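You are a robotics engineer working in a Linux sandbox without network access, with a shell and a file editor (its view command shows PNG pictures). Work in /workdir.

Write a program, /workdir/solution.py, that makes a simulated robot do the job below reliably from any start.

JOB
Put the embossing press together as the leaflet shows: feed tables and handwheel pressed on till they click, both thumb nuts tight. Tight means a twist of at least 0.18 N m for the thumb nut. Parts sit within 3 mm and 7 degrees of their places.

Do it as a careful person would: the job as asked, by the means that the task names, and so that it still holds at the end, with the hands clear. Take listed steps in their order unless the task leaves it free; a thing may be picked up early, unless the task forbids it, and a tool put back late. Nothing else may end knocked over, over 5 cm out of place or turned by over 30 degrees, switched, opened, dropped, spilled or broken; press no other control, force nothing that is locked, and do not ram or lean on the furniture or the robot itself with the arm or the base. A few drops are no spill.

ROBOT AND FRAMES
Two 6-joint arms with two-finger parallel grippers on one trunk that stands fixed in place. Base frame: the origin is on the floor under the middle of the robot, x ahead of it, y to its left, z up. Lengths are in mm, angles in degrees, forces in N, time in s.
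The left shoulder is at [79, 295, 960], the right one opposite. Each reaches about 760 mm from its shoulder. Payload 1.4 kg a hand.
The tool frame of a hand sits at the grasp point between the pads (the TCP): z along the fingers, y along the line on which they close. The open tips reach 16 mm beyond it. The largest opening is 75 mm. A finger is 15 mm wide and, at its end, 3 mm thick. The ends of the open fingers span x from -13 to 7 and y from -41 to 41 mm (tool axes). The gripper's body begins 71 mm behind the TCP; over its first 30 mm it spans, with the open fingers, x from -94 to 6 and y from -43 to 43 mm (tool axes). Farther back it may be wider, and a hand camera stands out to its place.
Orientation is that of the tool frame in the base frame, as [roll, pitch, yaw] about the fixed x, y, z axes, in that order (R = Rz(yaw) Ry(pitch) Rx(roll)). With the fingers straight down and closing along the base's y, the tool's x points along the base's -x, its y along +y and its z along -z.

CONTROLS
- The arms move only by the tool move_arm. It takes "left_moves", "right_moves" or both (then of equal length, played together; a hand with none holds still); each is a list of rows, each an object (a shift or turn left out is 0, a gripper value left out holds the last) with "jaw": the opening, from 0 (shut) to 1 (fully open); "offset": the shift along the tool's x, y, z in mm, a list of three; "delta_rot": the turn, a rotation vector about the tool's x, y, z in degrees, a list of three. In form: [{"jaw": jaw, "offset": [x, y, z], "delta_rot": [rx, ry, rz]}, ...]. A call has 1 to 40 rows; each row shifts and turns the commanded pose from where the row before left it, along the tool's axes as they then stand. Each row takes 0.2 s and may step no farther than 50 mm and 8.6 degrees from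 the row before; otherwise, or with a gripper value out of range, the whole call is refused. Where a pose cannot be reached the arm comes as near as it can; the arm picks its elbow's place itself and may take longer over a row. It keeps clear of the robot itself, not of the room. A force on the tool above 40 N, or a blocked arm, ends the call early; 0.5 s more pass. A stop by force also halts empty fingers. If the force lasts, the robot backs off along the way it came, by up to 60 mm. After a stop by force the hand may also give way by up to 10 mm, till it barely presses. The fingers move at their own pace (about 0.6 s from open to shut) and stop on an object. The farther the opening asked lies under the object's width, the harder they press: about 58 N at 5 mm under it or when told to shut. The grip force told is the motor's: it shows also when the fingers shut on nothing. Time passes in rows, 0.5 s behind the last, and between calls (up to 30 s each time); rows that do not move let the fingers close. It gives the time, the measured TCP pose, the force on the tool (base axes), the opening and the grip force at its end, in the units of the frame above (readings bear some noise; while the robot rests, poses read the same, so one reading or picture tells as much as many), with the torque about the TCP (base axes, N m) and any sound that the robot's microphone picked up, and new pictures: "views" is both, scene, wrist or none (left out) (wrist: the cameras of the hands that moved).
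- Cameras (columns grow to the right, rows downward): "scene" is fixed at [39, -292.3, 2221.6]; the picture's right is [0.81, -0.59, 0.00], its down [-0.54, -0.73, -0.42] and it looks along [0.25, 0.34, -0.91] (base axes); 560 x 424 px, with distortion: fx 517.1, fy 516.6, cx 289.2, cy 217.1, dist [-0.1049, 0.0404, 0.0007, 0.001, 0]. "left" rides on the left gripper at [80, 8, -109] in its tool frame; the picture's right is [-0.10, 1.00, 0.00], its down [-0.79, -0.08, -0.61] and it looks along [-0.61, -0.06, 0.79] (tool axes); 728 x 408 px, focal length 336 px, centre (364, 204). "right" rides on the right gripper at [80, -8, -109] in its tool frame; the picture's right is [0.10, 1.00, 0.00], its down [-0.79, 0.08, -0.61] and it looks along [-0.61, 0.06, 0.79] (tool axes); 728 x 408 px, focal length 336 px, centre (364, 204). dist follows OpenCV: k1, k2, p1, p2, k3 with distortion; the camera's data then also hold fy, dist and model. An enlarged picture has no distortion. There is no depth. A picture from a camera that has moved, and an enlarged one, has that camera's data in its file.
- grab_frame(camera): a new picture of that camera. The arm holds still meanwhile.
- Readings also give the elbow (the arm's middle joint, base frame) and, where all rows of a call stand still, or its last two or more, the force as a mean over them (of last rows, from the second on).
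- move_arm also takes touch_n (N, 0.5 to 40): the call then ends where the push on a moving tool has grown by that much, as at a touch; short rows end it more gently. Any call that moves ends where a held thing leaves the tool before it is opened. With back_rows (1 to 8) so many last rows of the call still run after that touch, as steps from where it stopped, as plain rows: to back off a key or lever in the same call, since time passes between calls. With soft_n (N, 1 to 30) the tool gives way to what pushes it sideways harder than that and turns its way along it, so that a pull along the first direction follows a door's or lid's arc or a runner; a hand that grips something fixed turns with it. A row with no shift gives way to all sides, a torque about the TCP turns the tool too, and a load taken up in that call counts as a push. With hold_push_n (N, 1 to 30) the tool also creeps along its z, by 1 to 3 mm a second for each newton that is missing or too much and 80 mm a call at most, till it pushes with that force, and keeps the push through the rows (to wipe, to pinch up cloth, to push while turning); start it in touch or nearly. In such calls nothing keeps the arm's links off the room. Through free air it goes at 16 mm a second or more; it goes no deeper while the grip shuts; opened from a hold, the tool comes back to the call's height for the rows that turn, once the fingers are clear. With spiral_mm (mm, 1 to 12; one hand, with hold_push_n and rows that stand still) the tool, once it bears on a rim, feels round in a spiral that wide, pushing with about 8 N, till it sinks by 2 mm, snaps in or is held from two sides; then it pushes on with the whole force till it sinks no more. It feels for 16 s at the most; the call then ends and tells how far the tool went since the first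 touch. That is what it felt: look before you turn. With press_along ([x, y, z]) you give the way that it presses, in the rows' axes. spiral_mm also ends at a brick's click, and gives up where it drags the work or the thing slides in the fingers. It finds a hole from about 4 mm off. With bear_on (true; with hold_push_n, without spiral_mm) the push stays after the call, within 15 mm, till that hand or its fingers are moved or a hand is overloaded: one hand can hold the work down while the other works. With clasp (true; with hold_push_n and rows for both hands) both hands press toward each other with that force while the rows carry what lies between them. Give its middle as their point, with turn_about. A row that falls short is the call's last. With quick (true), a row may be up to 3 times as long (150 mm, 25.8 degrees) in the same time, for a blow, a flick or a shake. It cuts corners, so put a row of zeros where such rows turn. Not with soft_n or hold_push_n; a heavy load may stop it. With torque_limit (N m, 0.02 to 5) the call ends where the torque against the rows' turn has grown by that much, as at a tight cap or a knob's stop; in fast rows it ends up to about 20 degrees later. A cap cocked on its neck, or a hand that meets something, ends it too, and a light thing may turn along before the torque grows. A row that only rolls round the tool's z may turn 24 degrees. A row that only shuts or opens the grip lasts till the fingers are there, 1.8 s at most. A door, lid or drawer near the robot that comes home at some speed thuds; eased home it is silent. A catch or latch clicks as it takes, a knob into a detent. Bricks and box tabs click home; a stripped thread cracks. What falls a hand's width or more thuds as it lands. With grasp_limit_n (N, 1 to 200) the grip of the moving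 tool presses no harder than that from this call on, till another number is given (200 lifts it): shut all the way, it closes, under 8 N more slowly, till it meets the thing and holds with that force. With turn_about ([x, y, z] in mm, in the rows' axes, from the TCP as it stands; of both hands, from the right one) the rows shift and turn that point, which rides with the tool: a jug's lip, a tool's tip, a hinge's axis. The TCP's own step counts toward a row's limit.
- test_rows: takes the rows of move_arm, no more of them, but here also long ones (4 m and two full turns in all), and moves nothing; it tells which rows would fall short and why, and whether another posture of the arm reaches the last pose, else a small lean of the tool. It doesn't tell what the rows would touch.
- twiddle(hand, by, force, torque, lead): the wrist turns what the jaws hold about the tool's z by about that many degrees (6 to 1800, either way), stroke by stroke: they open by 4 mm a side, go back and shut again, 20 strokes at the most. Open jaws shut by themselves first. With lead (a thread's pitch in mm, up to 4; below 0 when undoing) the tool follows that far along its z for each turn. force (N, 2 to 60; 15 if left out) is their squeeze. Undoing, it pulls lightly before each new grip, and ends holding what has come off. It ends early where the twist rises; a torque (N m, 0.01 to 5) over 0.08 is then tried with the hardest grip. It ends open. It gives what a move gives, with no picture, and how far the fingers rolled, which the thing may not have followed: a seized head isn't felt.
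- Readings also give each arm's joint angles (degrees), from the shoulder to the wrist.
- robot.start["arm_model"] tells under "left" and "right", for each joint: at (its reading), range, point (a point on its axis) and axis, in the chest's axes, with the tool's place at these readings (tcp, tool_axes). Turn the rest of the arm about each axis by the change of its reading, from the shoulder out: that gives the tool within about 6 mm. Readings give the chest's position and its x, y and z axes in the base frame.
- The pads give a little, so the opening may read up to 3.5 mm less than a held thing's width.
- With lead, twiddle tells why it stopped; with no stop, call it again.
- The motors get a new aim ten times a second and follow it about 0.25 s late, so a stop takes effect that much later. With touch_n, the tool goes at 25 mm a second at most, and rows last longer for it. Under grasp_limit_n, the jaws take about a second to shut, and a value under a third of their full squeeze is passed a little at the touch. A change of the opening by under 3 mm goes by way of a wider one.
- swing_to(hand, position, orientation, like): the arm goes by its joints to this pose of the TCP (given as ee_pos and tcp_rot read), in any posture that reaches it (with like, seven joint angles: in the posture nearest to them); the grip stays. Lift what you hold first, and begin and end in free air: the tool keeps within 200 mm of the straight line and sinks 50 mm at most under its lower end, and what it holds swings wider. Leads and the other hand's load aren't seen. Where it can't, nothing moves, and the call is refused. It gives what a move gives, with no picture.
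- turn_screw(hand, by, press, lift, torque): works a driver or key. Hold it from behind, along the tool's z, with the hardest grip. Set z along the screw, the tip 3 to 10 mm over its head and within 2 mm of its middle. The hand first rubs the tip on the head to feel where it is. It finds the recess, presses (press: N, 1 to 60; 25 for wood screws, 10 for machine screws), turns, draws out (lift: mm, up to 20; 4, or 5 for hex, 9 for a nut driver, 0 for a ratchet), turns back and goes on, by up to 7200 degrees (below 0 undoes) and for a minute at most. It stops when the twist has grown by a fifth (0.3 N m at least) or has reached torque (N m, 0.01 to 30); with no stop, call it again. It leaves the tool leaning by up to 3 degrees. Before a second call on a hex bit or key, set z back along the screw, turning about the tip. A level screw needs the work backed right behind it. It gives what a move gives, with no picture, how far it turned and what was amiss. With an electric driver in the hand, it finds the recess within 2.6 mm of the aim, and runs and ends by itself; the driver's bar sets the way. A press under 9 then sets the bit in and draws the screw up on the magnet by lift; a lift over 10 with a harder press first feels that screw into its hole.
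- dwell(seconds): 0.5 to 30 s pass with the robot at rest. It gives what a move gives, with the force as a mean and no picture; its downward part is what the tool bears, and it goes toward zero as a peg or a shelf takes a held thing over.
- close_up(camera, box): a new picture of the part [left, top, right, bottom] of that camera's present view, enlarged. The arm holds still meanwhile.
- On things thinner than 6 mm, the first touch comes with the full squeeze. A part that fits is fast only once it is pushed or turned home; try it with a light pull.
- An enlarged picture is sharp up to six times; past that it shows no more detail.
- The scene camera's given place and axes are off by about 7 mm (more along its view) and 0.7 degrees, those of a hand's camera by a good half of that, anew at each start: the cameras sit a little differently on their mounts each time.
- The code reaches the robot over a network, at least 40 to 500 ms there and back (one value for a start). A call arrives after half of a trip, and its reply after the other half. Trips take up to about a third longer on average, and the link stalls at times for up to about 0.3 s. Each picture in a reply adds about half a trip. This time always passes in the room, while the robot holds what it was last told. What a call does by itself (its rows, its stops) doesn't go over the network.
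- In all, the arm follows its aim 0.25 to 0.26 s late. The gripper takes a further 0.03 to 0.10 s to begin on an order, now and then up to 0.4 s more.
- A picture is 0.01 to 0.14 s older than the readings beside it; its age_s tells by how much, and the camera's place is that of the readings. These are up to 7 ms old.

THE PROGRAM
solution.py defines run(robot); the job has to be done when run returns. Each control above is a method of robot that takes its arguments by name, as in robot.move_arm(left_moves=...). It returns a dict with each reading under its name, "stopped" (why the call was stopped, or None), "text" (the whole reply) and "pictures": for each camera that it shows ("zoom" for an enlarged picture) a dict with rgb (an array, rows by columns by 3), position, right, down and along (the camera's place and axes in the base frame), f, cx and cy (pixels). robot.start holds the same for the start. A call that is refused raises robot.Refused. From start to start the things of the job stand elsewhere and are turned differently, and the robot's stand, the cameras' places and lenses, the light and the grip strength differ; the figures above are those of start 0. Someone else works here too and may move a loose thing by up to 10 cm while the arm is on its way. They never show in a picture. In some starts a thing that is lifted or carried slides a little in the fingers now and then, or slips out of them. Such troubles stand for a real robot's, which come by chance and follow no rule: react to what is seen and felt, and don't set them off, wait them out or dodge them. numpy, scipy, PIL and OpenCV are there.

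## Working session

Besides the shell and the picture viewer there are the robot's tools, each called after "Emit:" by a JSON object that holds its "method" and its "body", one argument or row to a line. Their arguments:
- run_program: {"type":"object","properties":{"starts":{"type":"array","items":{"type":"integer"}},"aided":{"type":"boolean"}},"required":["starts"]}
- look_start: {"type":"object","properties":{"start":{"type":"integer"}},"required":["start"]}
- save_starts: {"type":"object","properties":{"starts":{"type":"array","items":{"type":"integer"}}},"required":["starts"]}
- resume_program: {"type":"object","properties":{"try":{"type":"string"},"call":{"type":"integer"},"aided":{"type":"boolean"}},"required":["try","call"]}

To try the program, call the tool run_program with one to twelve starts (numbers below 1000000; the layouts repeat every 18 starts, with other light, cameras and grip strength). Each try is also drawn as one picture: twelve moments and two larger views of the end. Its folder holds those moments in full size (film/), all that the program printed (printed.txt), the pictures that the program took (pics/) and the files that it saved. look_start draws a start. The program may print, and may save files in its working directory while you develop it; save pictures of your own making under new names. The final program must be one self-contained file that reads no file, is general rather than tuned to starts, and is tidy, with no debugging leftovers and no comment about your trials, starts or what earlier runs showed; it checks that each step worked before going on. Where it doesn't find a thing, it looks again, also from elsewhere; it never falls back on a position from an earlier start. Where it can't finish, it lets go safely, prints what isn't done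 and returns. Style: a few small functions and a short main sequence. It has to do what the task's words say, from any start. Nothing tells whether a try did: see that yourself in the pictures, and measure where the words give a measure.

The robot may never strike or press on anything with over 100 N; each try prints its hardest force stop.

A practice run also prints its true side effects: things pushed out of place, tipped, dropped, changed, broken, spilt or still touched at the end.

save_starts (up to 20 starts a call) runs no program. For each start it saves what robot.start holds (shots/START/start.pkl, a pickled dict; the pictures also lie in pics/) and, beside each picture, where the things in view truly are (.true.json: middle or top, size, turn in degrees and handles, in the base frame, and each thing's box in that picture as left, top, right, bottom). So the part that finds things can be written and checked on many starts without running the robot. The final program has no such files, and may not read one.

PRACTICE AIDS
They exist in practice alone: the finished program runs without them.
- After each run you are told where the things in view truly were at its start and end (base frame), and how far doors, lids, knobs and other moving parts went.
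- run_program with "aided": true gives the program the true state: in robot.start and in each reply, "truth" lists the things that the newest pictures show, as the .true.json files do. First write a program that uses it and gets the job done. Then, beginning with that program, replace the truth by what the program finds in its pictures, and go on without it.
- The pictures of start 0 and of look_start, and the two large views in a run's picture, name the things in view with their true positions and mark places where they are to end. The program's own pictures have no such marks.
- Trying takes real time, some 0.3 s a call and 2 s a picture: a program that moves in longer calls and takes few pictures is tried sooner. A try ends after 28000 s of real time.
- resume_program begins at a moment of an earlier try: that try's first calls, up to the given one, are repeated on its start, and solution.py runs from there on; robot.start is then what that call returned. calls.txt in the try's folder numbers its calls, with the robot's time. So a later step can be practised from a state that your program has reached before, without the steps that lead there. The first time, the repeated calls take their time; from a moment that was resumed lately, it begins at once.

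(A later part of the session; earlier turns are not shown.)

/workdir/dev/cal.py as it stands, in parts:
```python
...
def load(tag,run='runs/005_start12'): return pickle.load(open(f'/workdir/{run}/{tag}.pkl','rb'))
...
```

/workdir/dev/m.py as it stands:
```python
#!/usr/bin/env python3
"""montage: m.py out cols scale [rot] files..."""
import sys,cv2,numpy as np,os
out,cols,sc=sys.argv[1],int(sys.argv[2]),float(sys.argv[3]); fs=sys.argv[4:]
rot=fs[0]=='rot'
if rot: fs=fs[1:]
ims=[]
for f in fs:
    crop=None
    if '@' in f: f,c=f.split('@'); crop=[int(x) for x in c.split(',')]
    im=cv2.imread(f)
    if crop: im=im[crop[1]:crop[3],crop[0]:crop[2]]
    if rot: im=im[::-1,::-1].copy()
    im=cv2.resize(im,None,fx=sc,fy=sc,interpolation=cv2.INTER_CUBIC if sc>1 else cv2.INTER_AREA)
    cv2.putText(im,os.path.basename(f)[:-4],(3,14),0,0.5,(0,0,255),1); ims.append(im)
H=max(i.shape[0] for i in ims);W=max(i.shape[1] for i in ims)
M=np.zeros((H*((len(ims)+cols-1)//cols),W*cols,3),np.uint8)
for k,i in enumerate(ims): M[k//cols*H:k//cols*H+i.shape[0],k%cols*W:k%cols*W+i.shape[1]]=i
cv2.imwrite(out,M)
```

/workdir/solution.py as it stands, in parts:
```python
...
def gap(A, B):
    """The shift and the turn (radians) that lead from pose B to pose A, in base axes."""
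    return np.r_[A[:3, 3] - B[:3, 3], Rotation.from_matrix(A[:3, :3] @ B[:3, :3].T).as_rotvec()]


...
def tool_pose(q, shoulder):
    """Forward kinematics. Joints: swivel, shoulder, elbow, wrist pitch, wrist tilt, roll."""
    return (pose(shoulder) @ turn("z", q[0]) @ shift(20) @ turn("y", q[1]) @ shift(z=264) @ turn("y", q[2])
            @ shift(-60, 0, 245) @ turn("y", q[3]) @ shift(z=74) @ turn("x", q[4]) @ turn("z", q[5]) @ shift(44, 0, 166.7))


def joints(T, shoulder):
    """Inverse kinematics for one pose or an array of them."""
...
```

```bash
cd /workdir; cat runs/012_start66/log.txt | cut -c1-170; tail -22 runs/012_start120/log.txt | cut -c1-200
```

```text
calib right 0 0.72 [ 4.95 -9.2   0.66 -1.35 -0.08 -0.6 ] bias [ 0.52 -0.44  0.76 -1.08 -1.   -0.06]
calib right 90 0.73 [-1.69 -0.94 -0.88 -0.79  0.94 -0.4 ] bias [ 0.45 -1.05  1.65 -1.88 -1.05 -0.28]
calib left 0 0.73 [ -5.1  -17.55   1.81  -3.55   0.53   0.92] bias [ 0.04  0.86 -0.95  2.03 -2.83  0.91]
calib left -90 0.71 [ 0.72  2.7  -0.75 -0.16 -0.52  0.13] bias [-0.06  1.23 -1.59  2.48 -2.73  0.83]
plan steel left 0.92 28 [-11.56   0.    10.36] z [ 0.   -0.17 -0.98] x [-0.    0.98 -0.17] [-21.13  20.95 125.07  28.21  12.04  67.68] [-43.36  41.9   85.8   43.28   9.97
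   land [-1.35 -1.34  1.34 -0.21  0.07 -0.23] [1.4 0.2 1.7] 
pick steel 0.73 [-0.64  1.61  0.43  0.72  0.15 -0.18]
   land [ 0.73  0.85  1.47  0.31 -0.18 -0.1 ] [0.6 0.2 1.6] 
shut 27.2 52.4 [0.7 0.2 3.7] [-0.18 -0.1  -0.37  0.2  -0.01  0.09]
lifted 27.2 [-0.9  0.6 -4.7] None
   land [ 2.28 -1.21  4.81 -0.4  -0.76  0.08] [ 0.5 -0.4 -1.3] 
measure steela 0.75 [ 0.25 -0.1   1.32 -0.06  0.08 -0.35] 0.7 [-0.93 -2.57 -0.03 -0.33 -0.56 -0.14]
   off seat [-3.33 -0.68 63.89 -1.33  0.81  0.43]
   land [ 2.06  0.21  2.25 -0.42 -0.55  0.1 ] [ 1.8 -0.4 -1.6] 
   land [ 0.76  0.21  3.25 -0.22 -0.26 -0.07] [ 0.8 -1.1 -1.5] 
   land [ 1.06  0.01  4.25 -0.32 -0.26  0.03] [ 0.6 -1.2 -2.9] 
measure steelb 0.75 [-0.03 -0.03  0.05  0.   -0.04  0.02] 0.69 [ 0.64  0.39  0.47  0.09 -0.11  0.13]
   off seat [ 0.56 -1.08 53.23 -0.36  0.2  -0.18]
  push 6 [ 0.91  0.35 50.9   0.02 -0.1  -0.19] [ 1.6  0.2 -1.5] []
  push 6 [ 0.91  0.46 50.39  0.03 -0.1  -0.09] [ 3.4 -2.4  1.9] []
  push 14 [ 1.09  0.38 42.37  0.51 -0.5  -0.16] [ 1.7 -0.6  2.9] []
  push 14 [ 1.35  0.59 36.03  0.71 -0.9  -0.  ] [-0.4  1.6  4.2] []
measure steelstuck 0.31 [-0.36  0.37  1.49 -0.08 -1.37 -0.4 ] 0.64 [ 0.13  0.61 -1.57  0.11  0.12  0.  ]
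   off seat [ 2.48  0.72 36.22  0.83 -2.38  0.39]
  spiral 61.2 [ 4.63  0.72 29.27  0.84 -3.18  0.63] [0.2 0.2 0.7] ['the left tool went since the first touch: [0.0, -1.9, -8.0]', 'stopped in row 2 (left hand): it sank a
  push 9.272267724027163 [ 5.23  0.42 28.26  0.85 -3.18  0.63] [0.8 0.3 3.9] []
measure steelc 0.35 [-0.23  0.    1.2  -0.   -1.73  0.13] 0.63 [-0.31 -0.67  0.61 -0.09 -0.03  0.04]
   off seat [ 5.12  0.76 26.51  0.83 -4.83  0.45]
open [-1.4 -0.2  1. ] []
up [-0.2  0.6 -1.6] []
check 0.66 0.38 [ 0.09  1.45  0.78  0.03 -0.35  0.84]
plan block right 4.42 21.4 [-0. -0. 11.] z [ 0.01 -0.01 -1.  ] x [-1.    0.   -0.01] [ 24.34  36.49 102.58  42.22   1.05 109.07] [34.15 44.68 78.71 57.64  1.7  34.91]
   land [-0.99  0.43  1.5   0.09 -0.02 -0.61] [-0.4  0.2  1.6] 
pick block 0.53 [-0.11 -0.11 -4.02 -1.6   0.39  0.54]
   land [-0.8   1.62  0.93  0.04 -0.06 -0.42] [0.6 0.2 3.8] 
shut 20.5 51.6 [ 0.4 -0.5  3.7] [ 1.6   0.11 -0.17  0.13 -0.29 -0.08]
lifted 20.5 [-0.5 -0.9 -2.5] None
   land [-2.05  0.47 -5.01 -0.08  0.98 -0.54] [3.9 2.  3.4] 
measure b1a 0.64 [ 1.03  0.22  2.58  0.32 -0.93 -1.09] 0.62 [ 1.53  4.73  0.46  0.24  0.63 -0.06]
   off seat [ 4.95 -0.74 59.1   2.56 -0.48  1.67]
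   land [ 0.47  0.84  2.49  0.54  0.   -0.33] [-1.9 -0.2  0.8] 
   land [-0.53  0.64  1.69  0.25  0.11 -0.12] [1.7 2.1 1.7] 
   land [-0.03  0.34  0.49  0.24 -0.19  0.08] [-3.6 -1.1  0.1] 
measure b1b 0.62 [-0.28 -0.1   0.51 -0.38  0.62 -0.56] 0.66 [-0.52  0.09  0.24  0.09 -0.05 -0.19]
   off seat [ 0.55  1.   43.82 -0.85  0.07  0.67]
  push 6 [-0.43  2.76 39.77 -0.44  0.36  0.67] [-0.2  1.   1.6] []
  push 6 [-0.1   2.33 34.38 -0.44  0.36  0.67] [-0.7  0.6  1.9] []
  push 14 [-0.29  2.79 20.26 -0.34  0.36  0.66] [0.  0.9 1.2] []
  push 13 [-0.58  2.71  6.46 -0.54  0.36  0.67] [0.9 1.3 1.9] []
measure b1c 0.8 [-0.29  0.14  0.57  0.01 -0.95 -0.22] 0.66 [-0.43  0.95 -0.1   0.14 -0.01  0.07]
   off seat [0.11 3.38 6.1  0.4  0.2  0.81]
open [-0.9 -1.   0.6] []
up [5.7 3.6 0.1] []
check 0.68 0.69 [-0.14  0.23 -0.97 -0.24 -0.24 -0.18]
plan brass left 0.26 28 [-1.56  0.    8.86] z [ 0.   -0.17 -0.98] x [ 0.    0.98 -0.17] [-18.97  32.39 106.91  35.3   12.17  69.87] [-44.    40.64  81.06  49.09   9.84  4
   land [-1.06 -0.17  0.1  -0.37  0.34 -0.1 ] [ 0.  -0.3  1.2] 
pick brass 0.79 [-0.77  2.66 -1.06  1.04  0.19 -0.13]
   land [ 0.34  0.32  0.7   0.07 -0.16 -0.05] [-0.6  0.2  1.1] 
shut 27.5 51.8 [-2.6  1.1  1.9] [-0.4   0.1  -0.5   0.   -0.01  0.1 ]
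lifted 27.5 [-1.3  0.  -4.5] None
   land [ 2.71  0.18  6.2  -0.34 -0.76  0.18] [ 0.9  0.2 -1.1] 
measure brassa 0.76 [ 0.35 -0.02  1.22 -0.02 -0.26 -0.13] 0.7 [-1.53 -4.73 -1.14 -0.25 -0.56 -0.02]
   off seat [-4.29 -0.32 34.72 -1.32  0.32 -0.02]
   land [ 1.41 -0.06  3.18 -0.33 -0.31 -0.09] [ 0.5 -0.8 -0.6] 
   land [ 0.41 -0.86  2.38 -0.33 -0.21 -0.01] [ 2.9 -1.8 -1.7] 
   land [-0.39 -0.26  0.08 -0.13 -0.11  0.07] [ 2.5 -2.  -1.4] 
measure brassb 0.74 [-0.02 -0.03  0.03  0.   -0.01  0.  ] 0.68 [ 0.29  0.14  0.22 -0.08 -0.02  0.05]
   off seat [ 0.15  0.4  28.68 -0.14  0.2  -0.12]
  push 6 [-0.05  0.67 25.05 -0.04  0.1  -0.1 ] [ 0.5 -0.1 -1.5] []
  push 6 [ 0.32  1.12 21.11 -0.04  0.1  -0.1 ] [-1.2  0.8  1.2] []
  push 10 [ 0.33  1.02 16.98  0.16  0.   -0.05] [ 1.8 -2.   3.6] []
  push 10 [ 0.36  1.2  11.41  0.36 -0.3  -0.  ] [ 2.  -2.   4.1] []
measure brassstuck 0.45 [ 0.34 -0.23  1.33  0.03  0.27  0.15] 0.66 [ 0.79  0.57 -1.01  0.15  0.08  0.17]
   off seat [ 0.64  0.11 11.06  0.43 -0.18 -0.33]
  spiral 172.5 [-0.06  0.85  8.31  1.13 -0.58 -0.06] [-6.9  4.4  5.7] ['the left tool went since the first touch: [0.1, -0.1, -1.7]']
  push 8.313448737904153 [ 0.26  0.94  7.89  1.12 -0.68 -0.16] [-2.9  1.6  9.8] []
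measure brassc 0.47 [-0.11  0.    0.73  0.01 -1.62  0.08] 0.65 [ 0.59  0.41 -1.41 -0.01  0.09  0.04]
   off seat [ 0.93  0.27  8.61  1.21 -2.29 -0.3 ]
open [0.  0.5 1.3] []
up [-3.5  1.7 -0.6] []
check 0.68 0.49 [-1.3   0.71  1.78  0.14 -1.88  0.52]
   land [  1.47  12.4  -23.35   0.45   1.52   6.15] [-2.9 -4.2 -1.8] 
measure n1b 0.74 [-0.04  0.03  0.12 -0.16  0.05  0.  ] 0.69 [ 0.12 -0.11  0.08 -0.17 -0.05 -0.03]
   off seat [13.11 -1.19 36.46  1.15 -0.41 -6.17]
  push 4 [12.61 -0.72 34.18  0.95 -0.63 -6.07] [-3.2 -2.8 -0.6] []
  push 4 [10.69  1.47 32.98  1.42 -0.11 -6.06] [-1.6 -1.9  1.4] []
  push 4 [ 9.62  2.67 29.14  1.43 -0.11 -5.96] [1.  0.5 0.7] []
measure n1c 0.73 [ 0.1   0.02 -0.04 -0.06  0.44 -0.  ] 0.7 [ 0.31  0.31  0.07  0.28  0.08 -0.1 ]
   off seat [ 9.37  2.34 29.42  1.82 -0.72 -5.87]
  spiral 91.3 [ 7.71  1.52  3.17  6.02  0.97 -5.9 ] [ 0.4 -0.9  8.2] ['the right tool went since the first touch: [-0.3, -0.1, -0.1]']
measure n1s 0.75 [-0.09  0.    0.06 -0.06 -0.28  0.  ] 0.71 [-1.7   1.32 -0.83  0.26  0.19  0.05]
   off seat [ 8.54  2.78  4.25  5.97  0.86 -5.93]
twiddle 93.8 [ 9.38  2.37  3.52  5.9   0.64 -6.04] [-0.2 -2.   5.4] 26.7 ['fingers rolled: 0.0', 'strokes: 0', 'stopped: the wrist has no room to roll']
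 frame 0.67 [-0.2  -0.28  0.1   0.08  0.15  0.04] nut 0.69 [ 9.69  2.93  4.86  5.    1.7  -5.98]
twiddle 96.3 [ 9.72  2.07  2.71  5.93  0.28 -6.08] [ 1.3 -1.8  5.2] 26.5 ['fingers rolled: 0.0', 'strokes: 0', 'stopped: the wrist has no room to roll']
 frame 0.67 [-0.15  0.13  0.19  0.01  0.12 -0.02] nut 0.56 [10.78  2.86  4.67  5.02  1.52 -5.99]
twiddle 98.8 [ 9.94  1.94  2.45  6.04  0.28 -6.06] [-0.2 -1.4  5.9] 26.5 ['fingers rolled: 0.0', 'strokes: 0', 'stopped: the wrist has no room to roll']
 frame 0.66 [ 0.19 -0.18  0.16 -0.4  -0.05 -0.03] nut 0.53 [11.4   2.68  3.99  4.83  1.93 -5.97]
twiddle 101.3 [10.55  1.65  1.84  5.91  0.6  -6.05] [ 0.4 -1.2  6.7] 26.5 ['fingers rolled: 0.0', 'strokes: 0', 'stopped: the wrist has no room to roll']
 frame 0.66 [-0.05 -0.   -0.04  0.09  0.04 -0.02] nut 0.53 [11.24  2.33  3.86  4.64  1.78 -5.94]
open [ 1.  -1.7  4.6] []
up [-1.4 -2.9  2.9] []
check 0.71 0.23 [-0.4  -0.51  1.   -0.05  0.01  0.02]
```

```bash
cd /workdir; ls runs/012_start84/*.png runs/012_start66/*.png runs/012_start102/*.png  | xargs -n1 basename | tr '\n' ' '; cd runs/012_start84; python3 ../../dev/m.py ../../dev/a.png 3 0.8 o003*.png o005*.png o006*.png o008*.png o009*.png o010*.png o011*.png o013*.png o014*.png
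```

```text
film.png o001_pick_steel.png o002_steela.png o003_steelb.png o004_steelstuck.png o005_steelc.png o006_check.png o007_pick_wheel.png o008_wheela.png o009_wheelb.png o010_wheelc.png o011_wheelc.png o012_wheelc.png o013_wheelc.png o014_check.png film.png o001_pick_steel.png o002_steela.png o003_steelb.png o004_steelstuck.png o005_steelc.png o006_check.png o007_pick_block.png o008_b1a.png o009_b1b.png o010_b1c.png o011_check.png o012_pick_brass.png o013_brassa.png o014_brassb.png o015_brassstuck.png o016_brassc.png o017_check.png film.png o001_pick_bridge.png o002_bridgea.png o003_bridgeb.png o004_bridgec.png o005_check.png o006_pick_nut.png o007_n1a.png o008_n1b.png o009_n1c.png o010_tw.png o011_tw.png o012_tw.png o013_tw.png o014_check.png 
```

View /workdir/dev/a.png

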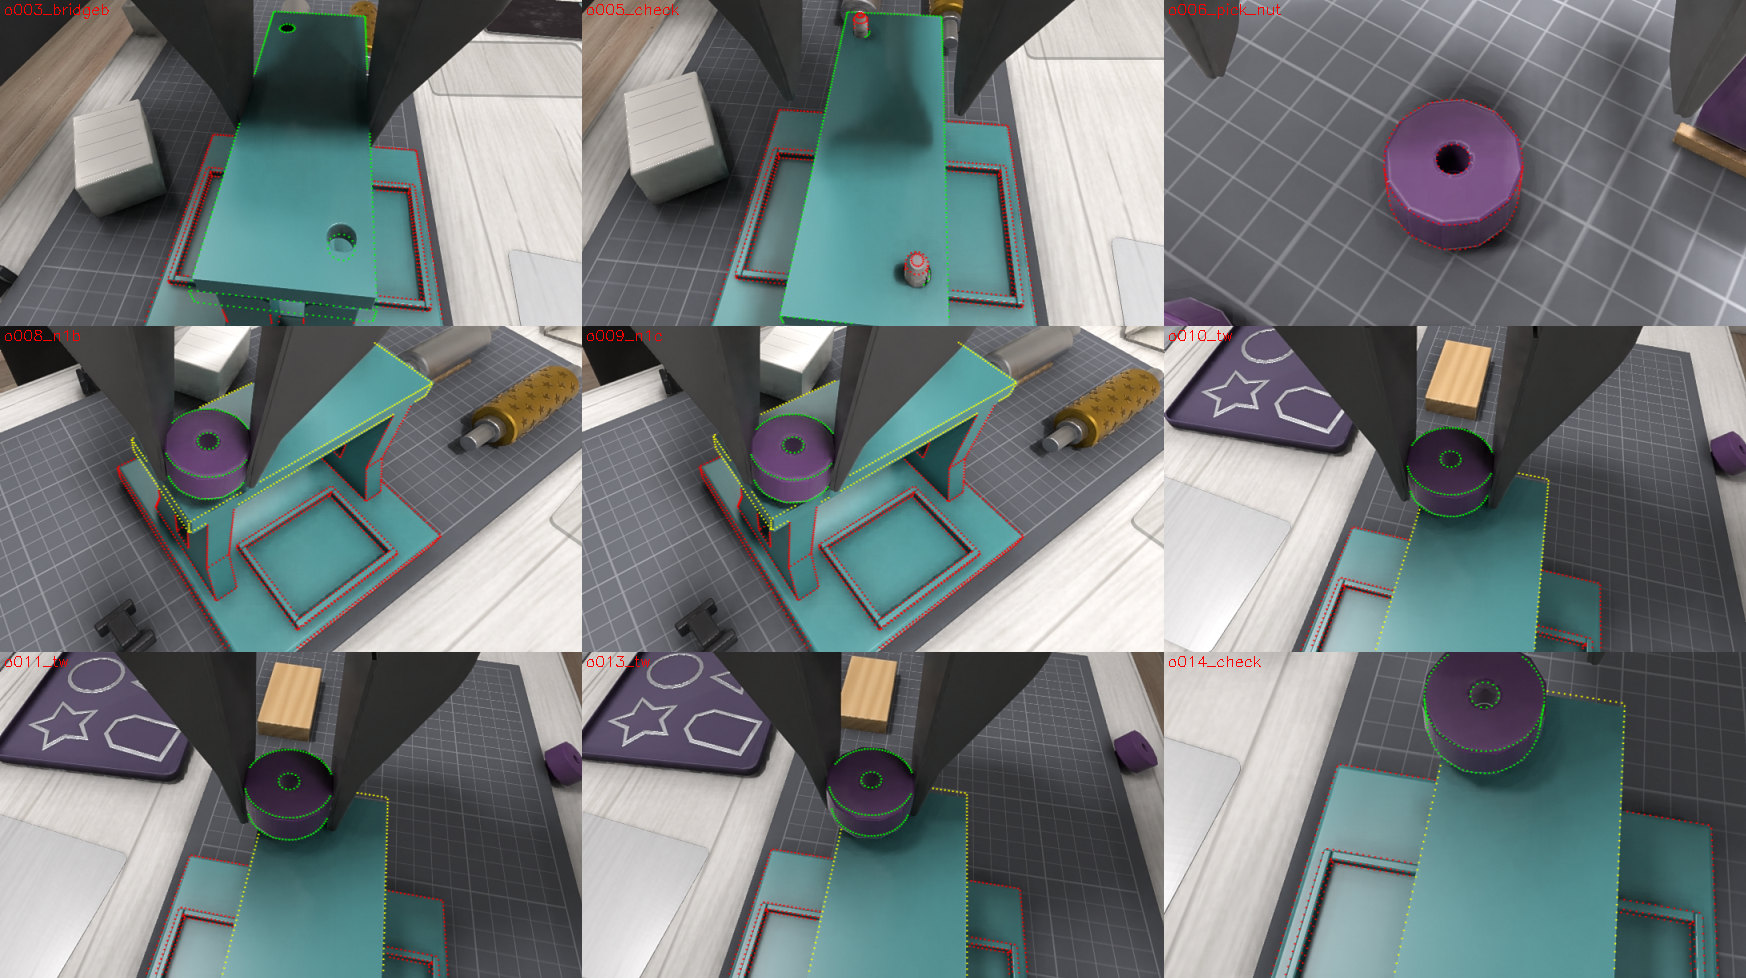

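```bash
cd /workdir/runs; python3 ../dev/m.py ../dev/a.png 3 0.8 012_start66/o003*.png 012_start66/o005*.png 012_start66/o006*.png 012_start66/o010*.png 012_start66/o016*.png 012_start66/o017*.png 012_start102/o006*.png 012_start102/o009*.png 012_start102/o013*.png; grep -A14 'measure steelb' 012_start102/log.txt | cut -c1-150; grep -A14 'measure steelb' 012_start138/log.txt | cut -c1-150
```

```text
measure steelb 0.68 [-0.08 -0.01  0.12  0.   -0.07  0.03] 0.65 [ 0.48 -0.14  0.22 -0.07 -0.08  0.03]
   off seat [ 0.35 -0.26 57.07 -0.2   0.07 -0.14]
  push 6 [ 0.27 -0.06 53.15 -0.1   0.07 -0.12] [ 0.8 -0.7 -0.8] []
  push 6 [ 0.92  0.48 50.63  0.1  -0.13 -0.07] [ 1.5 -1.6  1.7] []
  push 14 [ 0.89  0.42 43.71  0.3  -0.33  0.08] [-0.2 -0.2  2.9] []
  push 14 [ 1.72  0.55 34.25  0.5  -0.83  0.24] [-0.4  1.1  3.8] []
measure steelstuck 0.27 [-0.18 -0.22  0.84  0.06 -0.57  0.32] 0.6 [ 0.05  0.28 -1.37  0.1   0.11  0.03]
   off seat [ 2.22  0.17 34.84  0.61 -1.5  -0.12]
  spiral 58.8 [ 4.36  0.35 28.69  0.52 -2.1  -0.02] [-1.1 -0.6  0. ] ['the left tool went since the first touch: [0.0, -1.9, -7.1]', 'stopped in row 2
  push 8.68946351072579 [ 4.26  0.44 27.98  0.52 -2.1  -0.02] [-0.1  0.3  3.6] []
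measure steelc 0.33 [-0.31 -0.15  1.65  0.07 -2.05  0.39] 0.59 [ 0.24 -0.12  0.35 -0.08  0.    0.  ]
   off seat [ 4.85  0.06 26.07  0.53 -4.07 -0.42]
open [ 0.  -0.5  1.3] []
up [-0.8  1.7 -1.5] []
check 0.6 0.33 [ 0.27  1.42 -0.14  0.06 -0.04 -1.59]
measure steelb 0.72 [-0.03 -0.02  0.13 -0.   -0.11 -0.01] 0.68 [ 0.42  0.07  1.   -0.07 -0.16 -0.  ]
   off seat [ 0.42 -0.54 56.29 -0.31  0.1   0.09]
  push 6 [ 0.93 -0.31 51.86 -0.11 -0.1   0.14] [ 0.6 -0.2 -1.5] []
  push 6 [ 1.23  0.28 49.53 -0.02 -0.2   0.07] [ 0.5 -0.7  0.7] []
  push 14 [ 1.14  0.2  43.6   0.18 -0.4   0.12] [0.1 0.6 4.6] []
  push 14 [ 1.66  0.52 34.63  0.38 -0.8   0.27] [-1.2  1.8  3.8] []
measure steelstuck 0.32 [-0.18  0.42  1.22 -0.1  -1.36 -0.51] 0.61 [ 0.03  0.33 -1.95  0.08  0.17  0.09]
   off seat [ 2.32  0.72 35.41  0.55 -2.24  0.69]
  spiral 59.0 [ 4.67  0.47 28.22  0.36 -2.74  0.77] [-0.9  1.5  0.4] ['the left tool went since the first touch: [0.1, -2.1, -7.9]', 'stopped in row 2
  push 8.216834958065032 [ 4.66  0.66 27.61  0.36 -2.74  0.77] [ 2.1 -1.2  5.5] []
measure steelc 0.32 [-0.51 -0.14  2.08  0.06 -1.2   0.53] 0.62 [-0.09 -0.28  0.18 -0.09  0.05 -0.  ]
   off seat [ 5.37  0.58 25.48  0.43 -3.85  0.23]
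open [ 1.1 -1.   1.6] []
up [ 0.2  0.9 -2.1] []
check 0.62 0.34 [ 0.32  1.86  0.03  0.04 -0.06 -1.35]
```

View /workdir/dev/a.png

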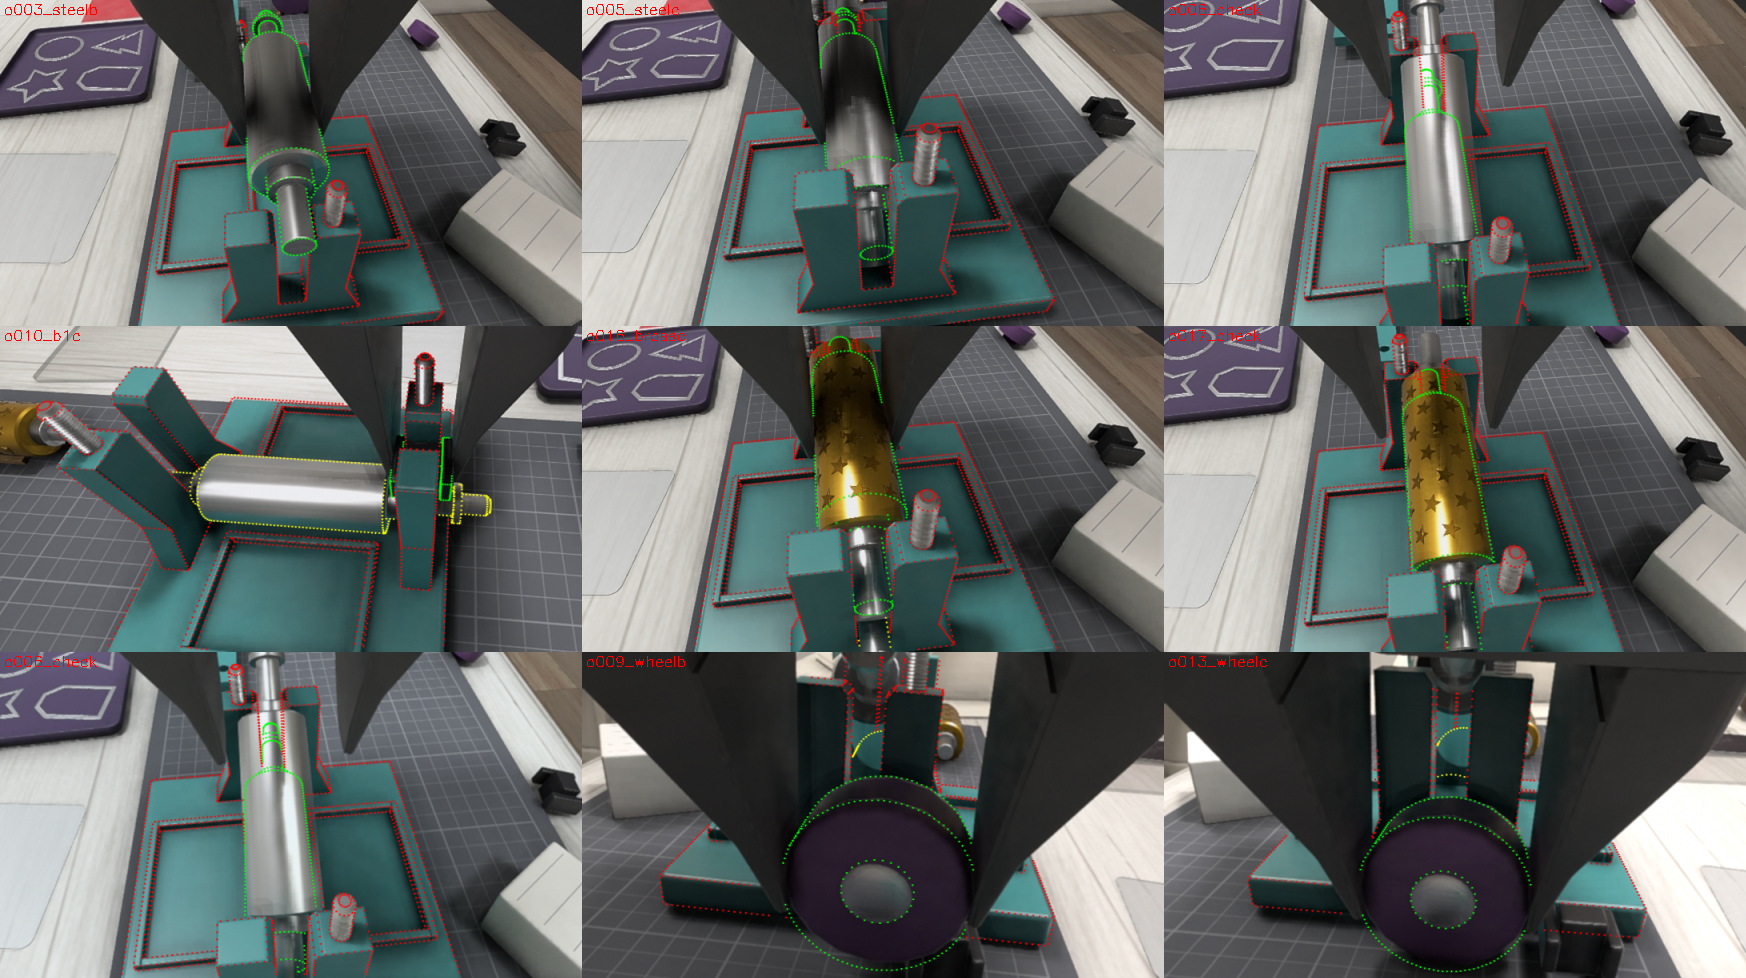

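```bash
cd /workdir; head -32 runs/012_start120/log.txt | cut -c1-200; cat runs/012_start120/printed.txt | head; cat runs/012_start12/calls.txt | head -3; python3 - <<'E'
import pickle,numpy as np
np.set_printoptions(precision=1,suppress=True,linewidth=170)
st=pickle.load(open('shots/12/start.pkl','rb')); print(st['left_ee_pos'],st['right_ee_pos'],st['arm_model']['left']['range'],st['arm_model']['right']['range'])
for s in range(18):
    st=pickle.load(open(f'shots/{s}/start.pkl','rb')); print(s,st['left_ee_pos'],st['right_ee_pos'],end='; ')
E
```

```text
calib right 0 0.69 [  4.67 -10.29  -0.33  -1.67  -0.04  -0.89] bias [ 0.4  -0.62  0.84 -1.19 -1.2  -0.47]
calib right 90 0.72 [-0.39 -0.41 -1.23 -0.54  0.57 -0.28] bias [ 0.34 -1.07  1.42 -1.64 -1.27 -0.65]
plan bridge right 0.51 43.8 [-1.56  0.   13.86] z [ 0.    0.17 -0.98] x [-0.   -0.98 -0.17] [ 17.78  34.49 102.84  40.81  -8.23 -70.97] [ 44.01  41.95  74.58  57.72  -5.86 -44.56]
   land [-3.47  8.08 -4.83  0.39  0.61  0.2 ] [-0.2  0.   0.6] 
pick bridge 0.71 [-1.84  1.12 -0.91  0.57  0.93 -0.33]
   land [-2.22  7.75 -3.91  0.63  0.06  0.03] [0.  0.4 2.2] 
   land [-1.62  4.55 -1.61  0.23 -0.03  0.01] [-1.5 -0.7  1.4] 
shut 43.3 51.6 [ 3.  -0.8  3.4] [ 0.1   0.9  -0.26  0.4  -0.01  0.01]
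lifted 43.3 [-1.9 -0.2 -2.7] None
   land [  1.24  10.65 -16.07  -0.21  -0.55  -0.13] [-3.2 -2.8 -2.3] 
measure bridgea 0.62 [-2.02  0.18  0.69  0.06  0.35 -0.12] 0.71 [-2.25  3.79  1.97 -0.03  0.3  -0.02]
   off seat [12.36  0.11 47.65 -0.13 -0.11  0.27]
   land [ -0.29  12.32 -25.97   0.11  -0.17  -0.27] [-3.1 -3.2 -2.2] 
measure bridgeb 0.61 [-0.04  0.05  0.12  0.07 -0.05 -0.  ] 0.72 [-0.09 -0.11  0.03 -0.09  0.02 -0.  ]
   off seat [12.38  0.11 47.59 -0.04  0.02  0.26]
  push 6 [12.28  0.21 47.59 -0.04  0.02  0.26] [-3.  -3.2 -1.8] []
  push 6 [12.28  0.21 47.59 -0.04  0.02  0.26] [-2.9 -3.6 -1.4] []
  push 8 [11.98  0.02 47.79 -0.05  0.02  0.16] [ 1.  -0.8 -1. ] []
  push 6 [12.08  0.1  47.2  -0.15  0.02  0.18] [-2.9 -2.7 -1.2] []
measure bridgestuck 0.61 [-0.03  0.    0.01  0.07 -0.05 -0.01] 0.71 [-0.12  0.11  0.13  0.01  0.07  0.01]
   off seat [12.13  0.06 47.07 -0.    0.07  0.16]
  spiral 44.5 [11.53  0.48 46.68  0.09  0.07  0.15] [-2.7 -2.3 -1.2] []
  push 46.679761232949815 [11.53  0.48 46.68  0.09  0.07  0.15] [-1.  -1.6 -1.6] []
measure bridgec 0.61 [-0.1   0.    0.15 -0.08 -0.01  0.03] 0.71 [ 0.35 -0.14 -0.46 -0.1  -0.05 -0.02]
   off seat [11.48  0.24 46.99 -0.04  0.17  0.16]
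open [ 0.6 -0.3 -1.1] []
up [-0.5 -1.1  0.2] []
check 0.6 0.2 [ 0.2   0.43 -1.5   0.01  0.77 -0.9 ]
plan nut right 2.66 27.3 [-0.  0. 10.] z [-0.01 -0.   -1.  ] x [ 0.78 -0.62 -0.  ] [ 24.16  22.13 126.7   32.46   1.27  -0.56] [ 42.94  35.05  83.35  63.26   1.05 -97.39]
   land [-1.56 -1.38 -0.63 -0.05  0.2   0.02] [-0.6  0.7  1. ] 
pick nut 0.64 [-0.58  0.39 -2.84 -0.86  0.22  0.08]
   land [-0.74 -0.91 -0.16 -0.12  0.12  0.2 ] [ 0.2 -0.7  1.7] 
1 2.3 s move_arm
2 2.9 s close_up
3 10.5 s move_arm
[287.0, 171.8, 993.1] [261.6, -81.8, 992.8] [[-148.0, 173.0], [-88.0, 118.0], [0.0, 0.0], [2.0, 175.0], [-88.0, 88.0], [2.0, 178.0], [-118.0, 118.0]] [[-148.0, 173.0], [-88.0, 118.0], [0.0, 0.0], [2.0, 175.0], [-88.0, 88.0], [2.0, 178.0], [-118.0, 118.0]]
0 [327.1, 219.7, 993.4] [295.9, -406.8, 991.3]; 1 [302.2, 142.6, 994.5] [308.0, -129.4, 994.1]; 2 [284.7, 432.1, 991.7] [236.0, -487.4, 1019.5]; 3 [285.2, 428.4, 992.3] [235.2, -492.4, 1024.8]; 4 [288.4, 420.1, 991.8] [330.0, -216.0, 994.4]; 5 [317.4, 274.8, 993.8] [294.1, -414.3, 1011.6]; 6 [289.1, 168.6, 1020.6] [262.7, -76.9, 993.8]; 7 [317.9, 232.8, 993.7] [289.3, -421.8, 993.0]; 8 [332.3, 211.9, 995.0] [310.1, -120.8, 994.7]; 9 [295.3, 415.5, 991.3] [315.2, -236.1, 1020.3]; 10 [293.4, 258.6, 993.1] [271.5, -13.7, 995.3]; 11 [294.0, 159.1, 994.2] [265.5, -60.1, 995.2]; 12 [287.0, 171.8, 993.1] [261.6, -81.8, 992.8]; 13 [250.3, 109.2, 1025.8] [261.2, -466.7, 992.8]; 14 [261.8, 80.6, 994.0] [305.2, -137.5, 994.6]; 15 [263.8, 69.6, 994.7] [330.6, -273.5, 1015.1]; 16 [309.5, 245.7, 993.3] [287.9, -425.5, 994.7]; 17 [304.4, 134.8, 993.4] [294.5, -157.6, 993.2]; 
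```

```bash
cd /tmp; python3 - <<'E'
import sys,pickle; sys.path.insert(0,'/workdir')
from solution import *
def jac(q,sh):
    T=tool_pose(q,sh); return np.array([gap(tool_pose(q+np.eye(6)[j]*.01,sh),T)/np.radians(.01) for j in range(6)]).T
X=[];Y=[]
for side,aim,read,f,tq,mf,st,t,_ in pickle.load(open('/workdir/runs/012_start48/calls.pkl','rb')):
    sh=np.array([60,300 if side=='left' else -300,960.]); q=joints(read,sh); J=jac(q,sh)
    tau=J[:3].T@np.array(f)/1000+J[3:].T@np.array(tq); d=joints(aim,sh)-q
    print(t,d,tau); X.append(d);Y.append(tau)
X=np.array(X);Y=np.array(Y)
for j in range(6):
    a=np.polyfit(X[:,j],Y[:,j],1); print(j,a,'Nm/deg',np.std(Y[:,j]-np.polyval(a,X[:,j])).round(3))
E
```

```text
2.1 [ 0.28  0.35 -0.07 -0.48  0.64  0.48] [-0.16  0.34  1.05  0.82  0.11 -0.19]
9.6 [-0.22  0.61 -0.81  0.47  0.47 -0.29] [ 0.21  0.92  1.66  1.05 -0.33  0.24]
16.3 [-0.29  0.61 -0.74  0.06  0.18  0.29] [ 0.23  0.29  0.3   0.14 -0.14 -0.06]
18.9 [-0.32  0.63  0.47 -0.52  0.16  0.06] [ 0.21 -0.35 -0.23  0.   -0.14  0.03]
20.5 [-0.22  0.71  0.01  0.09  0.49 -0.14] [ 0.91 -1.15 -0.82  0.03  0.03  0.03]
22.1 [ 0.    0.1   1.16 -0.01  0.05 -0.01] [ 0.41 -1.32 -2.05 -0.85  0.14  0.17]
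23.7 [ 0.08  0.16  1.31  0.71 -0.39  0.17] [-0.28 -1.8  -2.43 -0.86  0.44  0.05]
25.4 [ 0.18  0.07  1.55  1.45 -1.05  0.38] [ 0.04 -1.62 -2.77 -1.32  0.36  0.06]
27.0 [ 0.43  0.32  1.29  2.54 -1.62  0.66] [-0.3  -1.44 -2.62 -1.24  0.5   0.01]
28.6 [ 0.63  0.14  1.7   3.12 -2.24  0.89] [-0.42 -1.81 -2.98 -1.36  0.52  0.03]
30.9 [ 0.63 -0.71  0.79  4.81 -2.32  0.88] [ 0.13  0.6  -1.01 -0.94  0.4  -0.03]
32.5 [ 0.62 -1.48 -0.26  6.56 -2.57  0.36] [-0.15  2.6   1.25 -0.14  0.58 -0.12]
34.1 [ 0.6  -2.21 -1.34  7.01 -2.84 -0.22] [-0.4   3.71  2.18 -0.3   0.61  0.01]
35.7 [ 0.56 -2.86 -2.06  6.03 -2.93 -0.44] [-0.07  4.88  3.16 -0.06  0.64 -0.03]
37.3 [ 0.45 -3.53 -2.66  5.39 -3.1  -0.49] [ 0.1   5.93  3.98  0.17  0.67 -0.03]
38.9 [ 0.43 -3.97 -3.44  4.18 -3.62 -0.44] [ 0.09  6.91  4.86  0.41  0.72 -0.  ]
42.4 [ 1.47  0.17  0.62 -3.51 -1.91  1.21] [-1.78 -2.1  -1.43 -0.34  0.13 -0.04]
44.9 [ 1.82  0.99 -0.2  -0.23 -0.13 -3.3 ] [-1.84 -0.84  0.01  0.33  0.17  0.48]
46.7 [ 1.04  0.92  0.16  1.15  0.21 -4.68] [-1.14 -0.38  0.89  0.9  -0.11  0.8 ]
48.5 [ 0.86  1.36 -0.5   1.84  1.59 -5.78] [-0.71 -0.06  0.91  1.09 -0.28  1.04]
50.3 [ 2.67  1.35 -0.94 -1.68 -0.53 -1.35] [-3.74  0.56  1.95  1.82  0.4   0.21]
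51.5 [  5.01   9.26 -16.44   5.06  -1.28   1.59] [-3.58  0.32  1.75  1.83  0.35  0.11]
53.8 [  2.78   8.79 -15.85   6.92  -1.64   2.18] [-0.68  0.49  1.12  1.03  0.26  0.05]
55.6 [  2.67  12.94 -29.41  15.36  -0.97   2.66] [-0.78  0.8   0.62  0.21  0.29 -0.06]
0 [-0.76  0.14] Nm/deg 0.604
1 [-0.21  0.86] Nm/deg 2.27
2 [-0.08  0.17] Nm/deg 1.994
3 [-0.    0.11] Nm/deg 0.898
4 [-0.19  0.06] Nm/deg 0.146
5 [-0.13  0.09] Nm/deg 0.132
```

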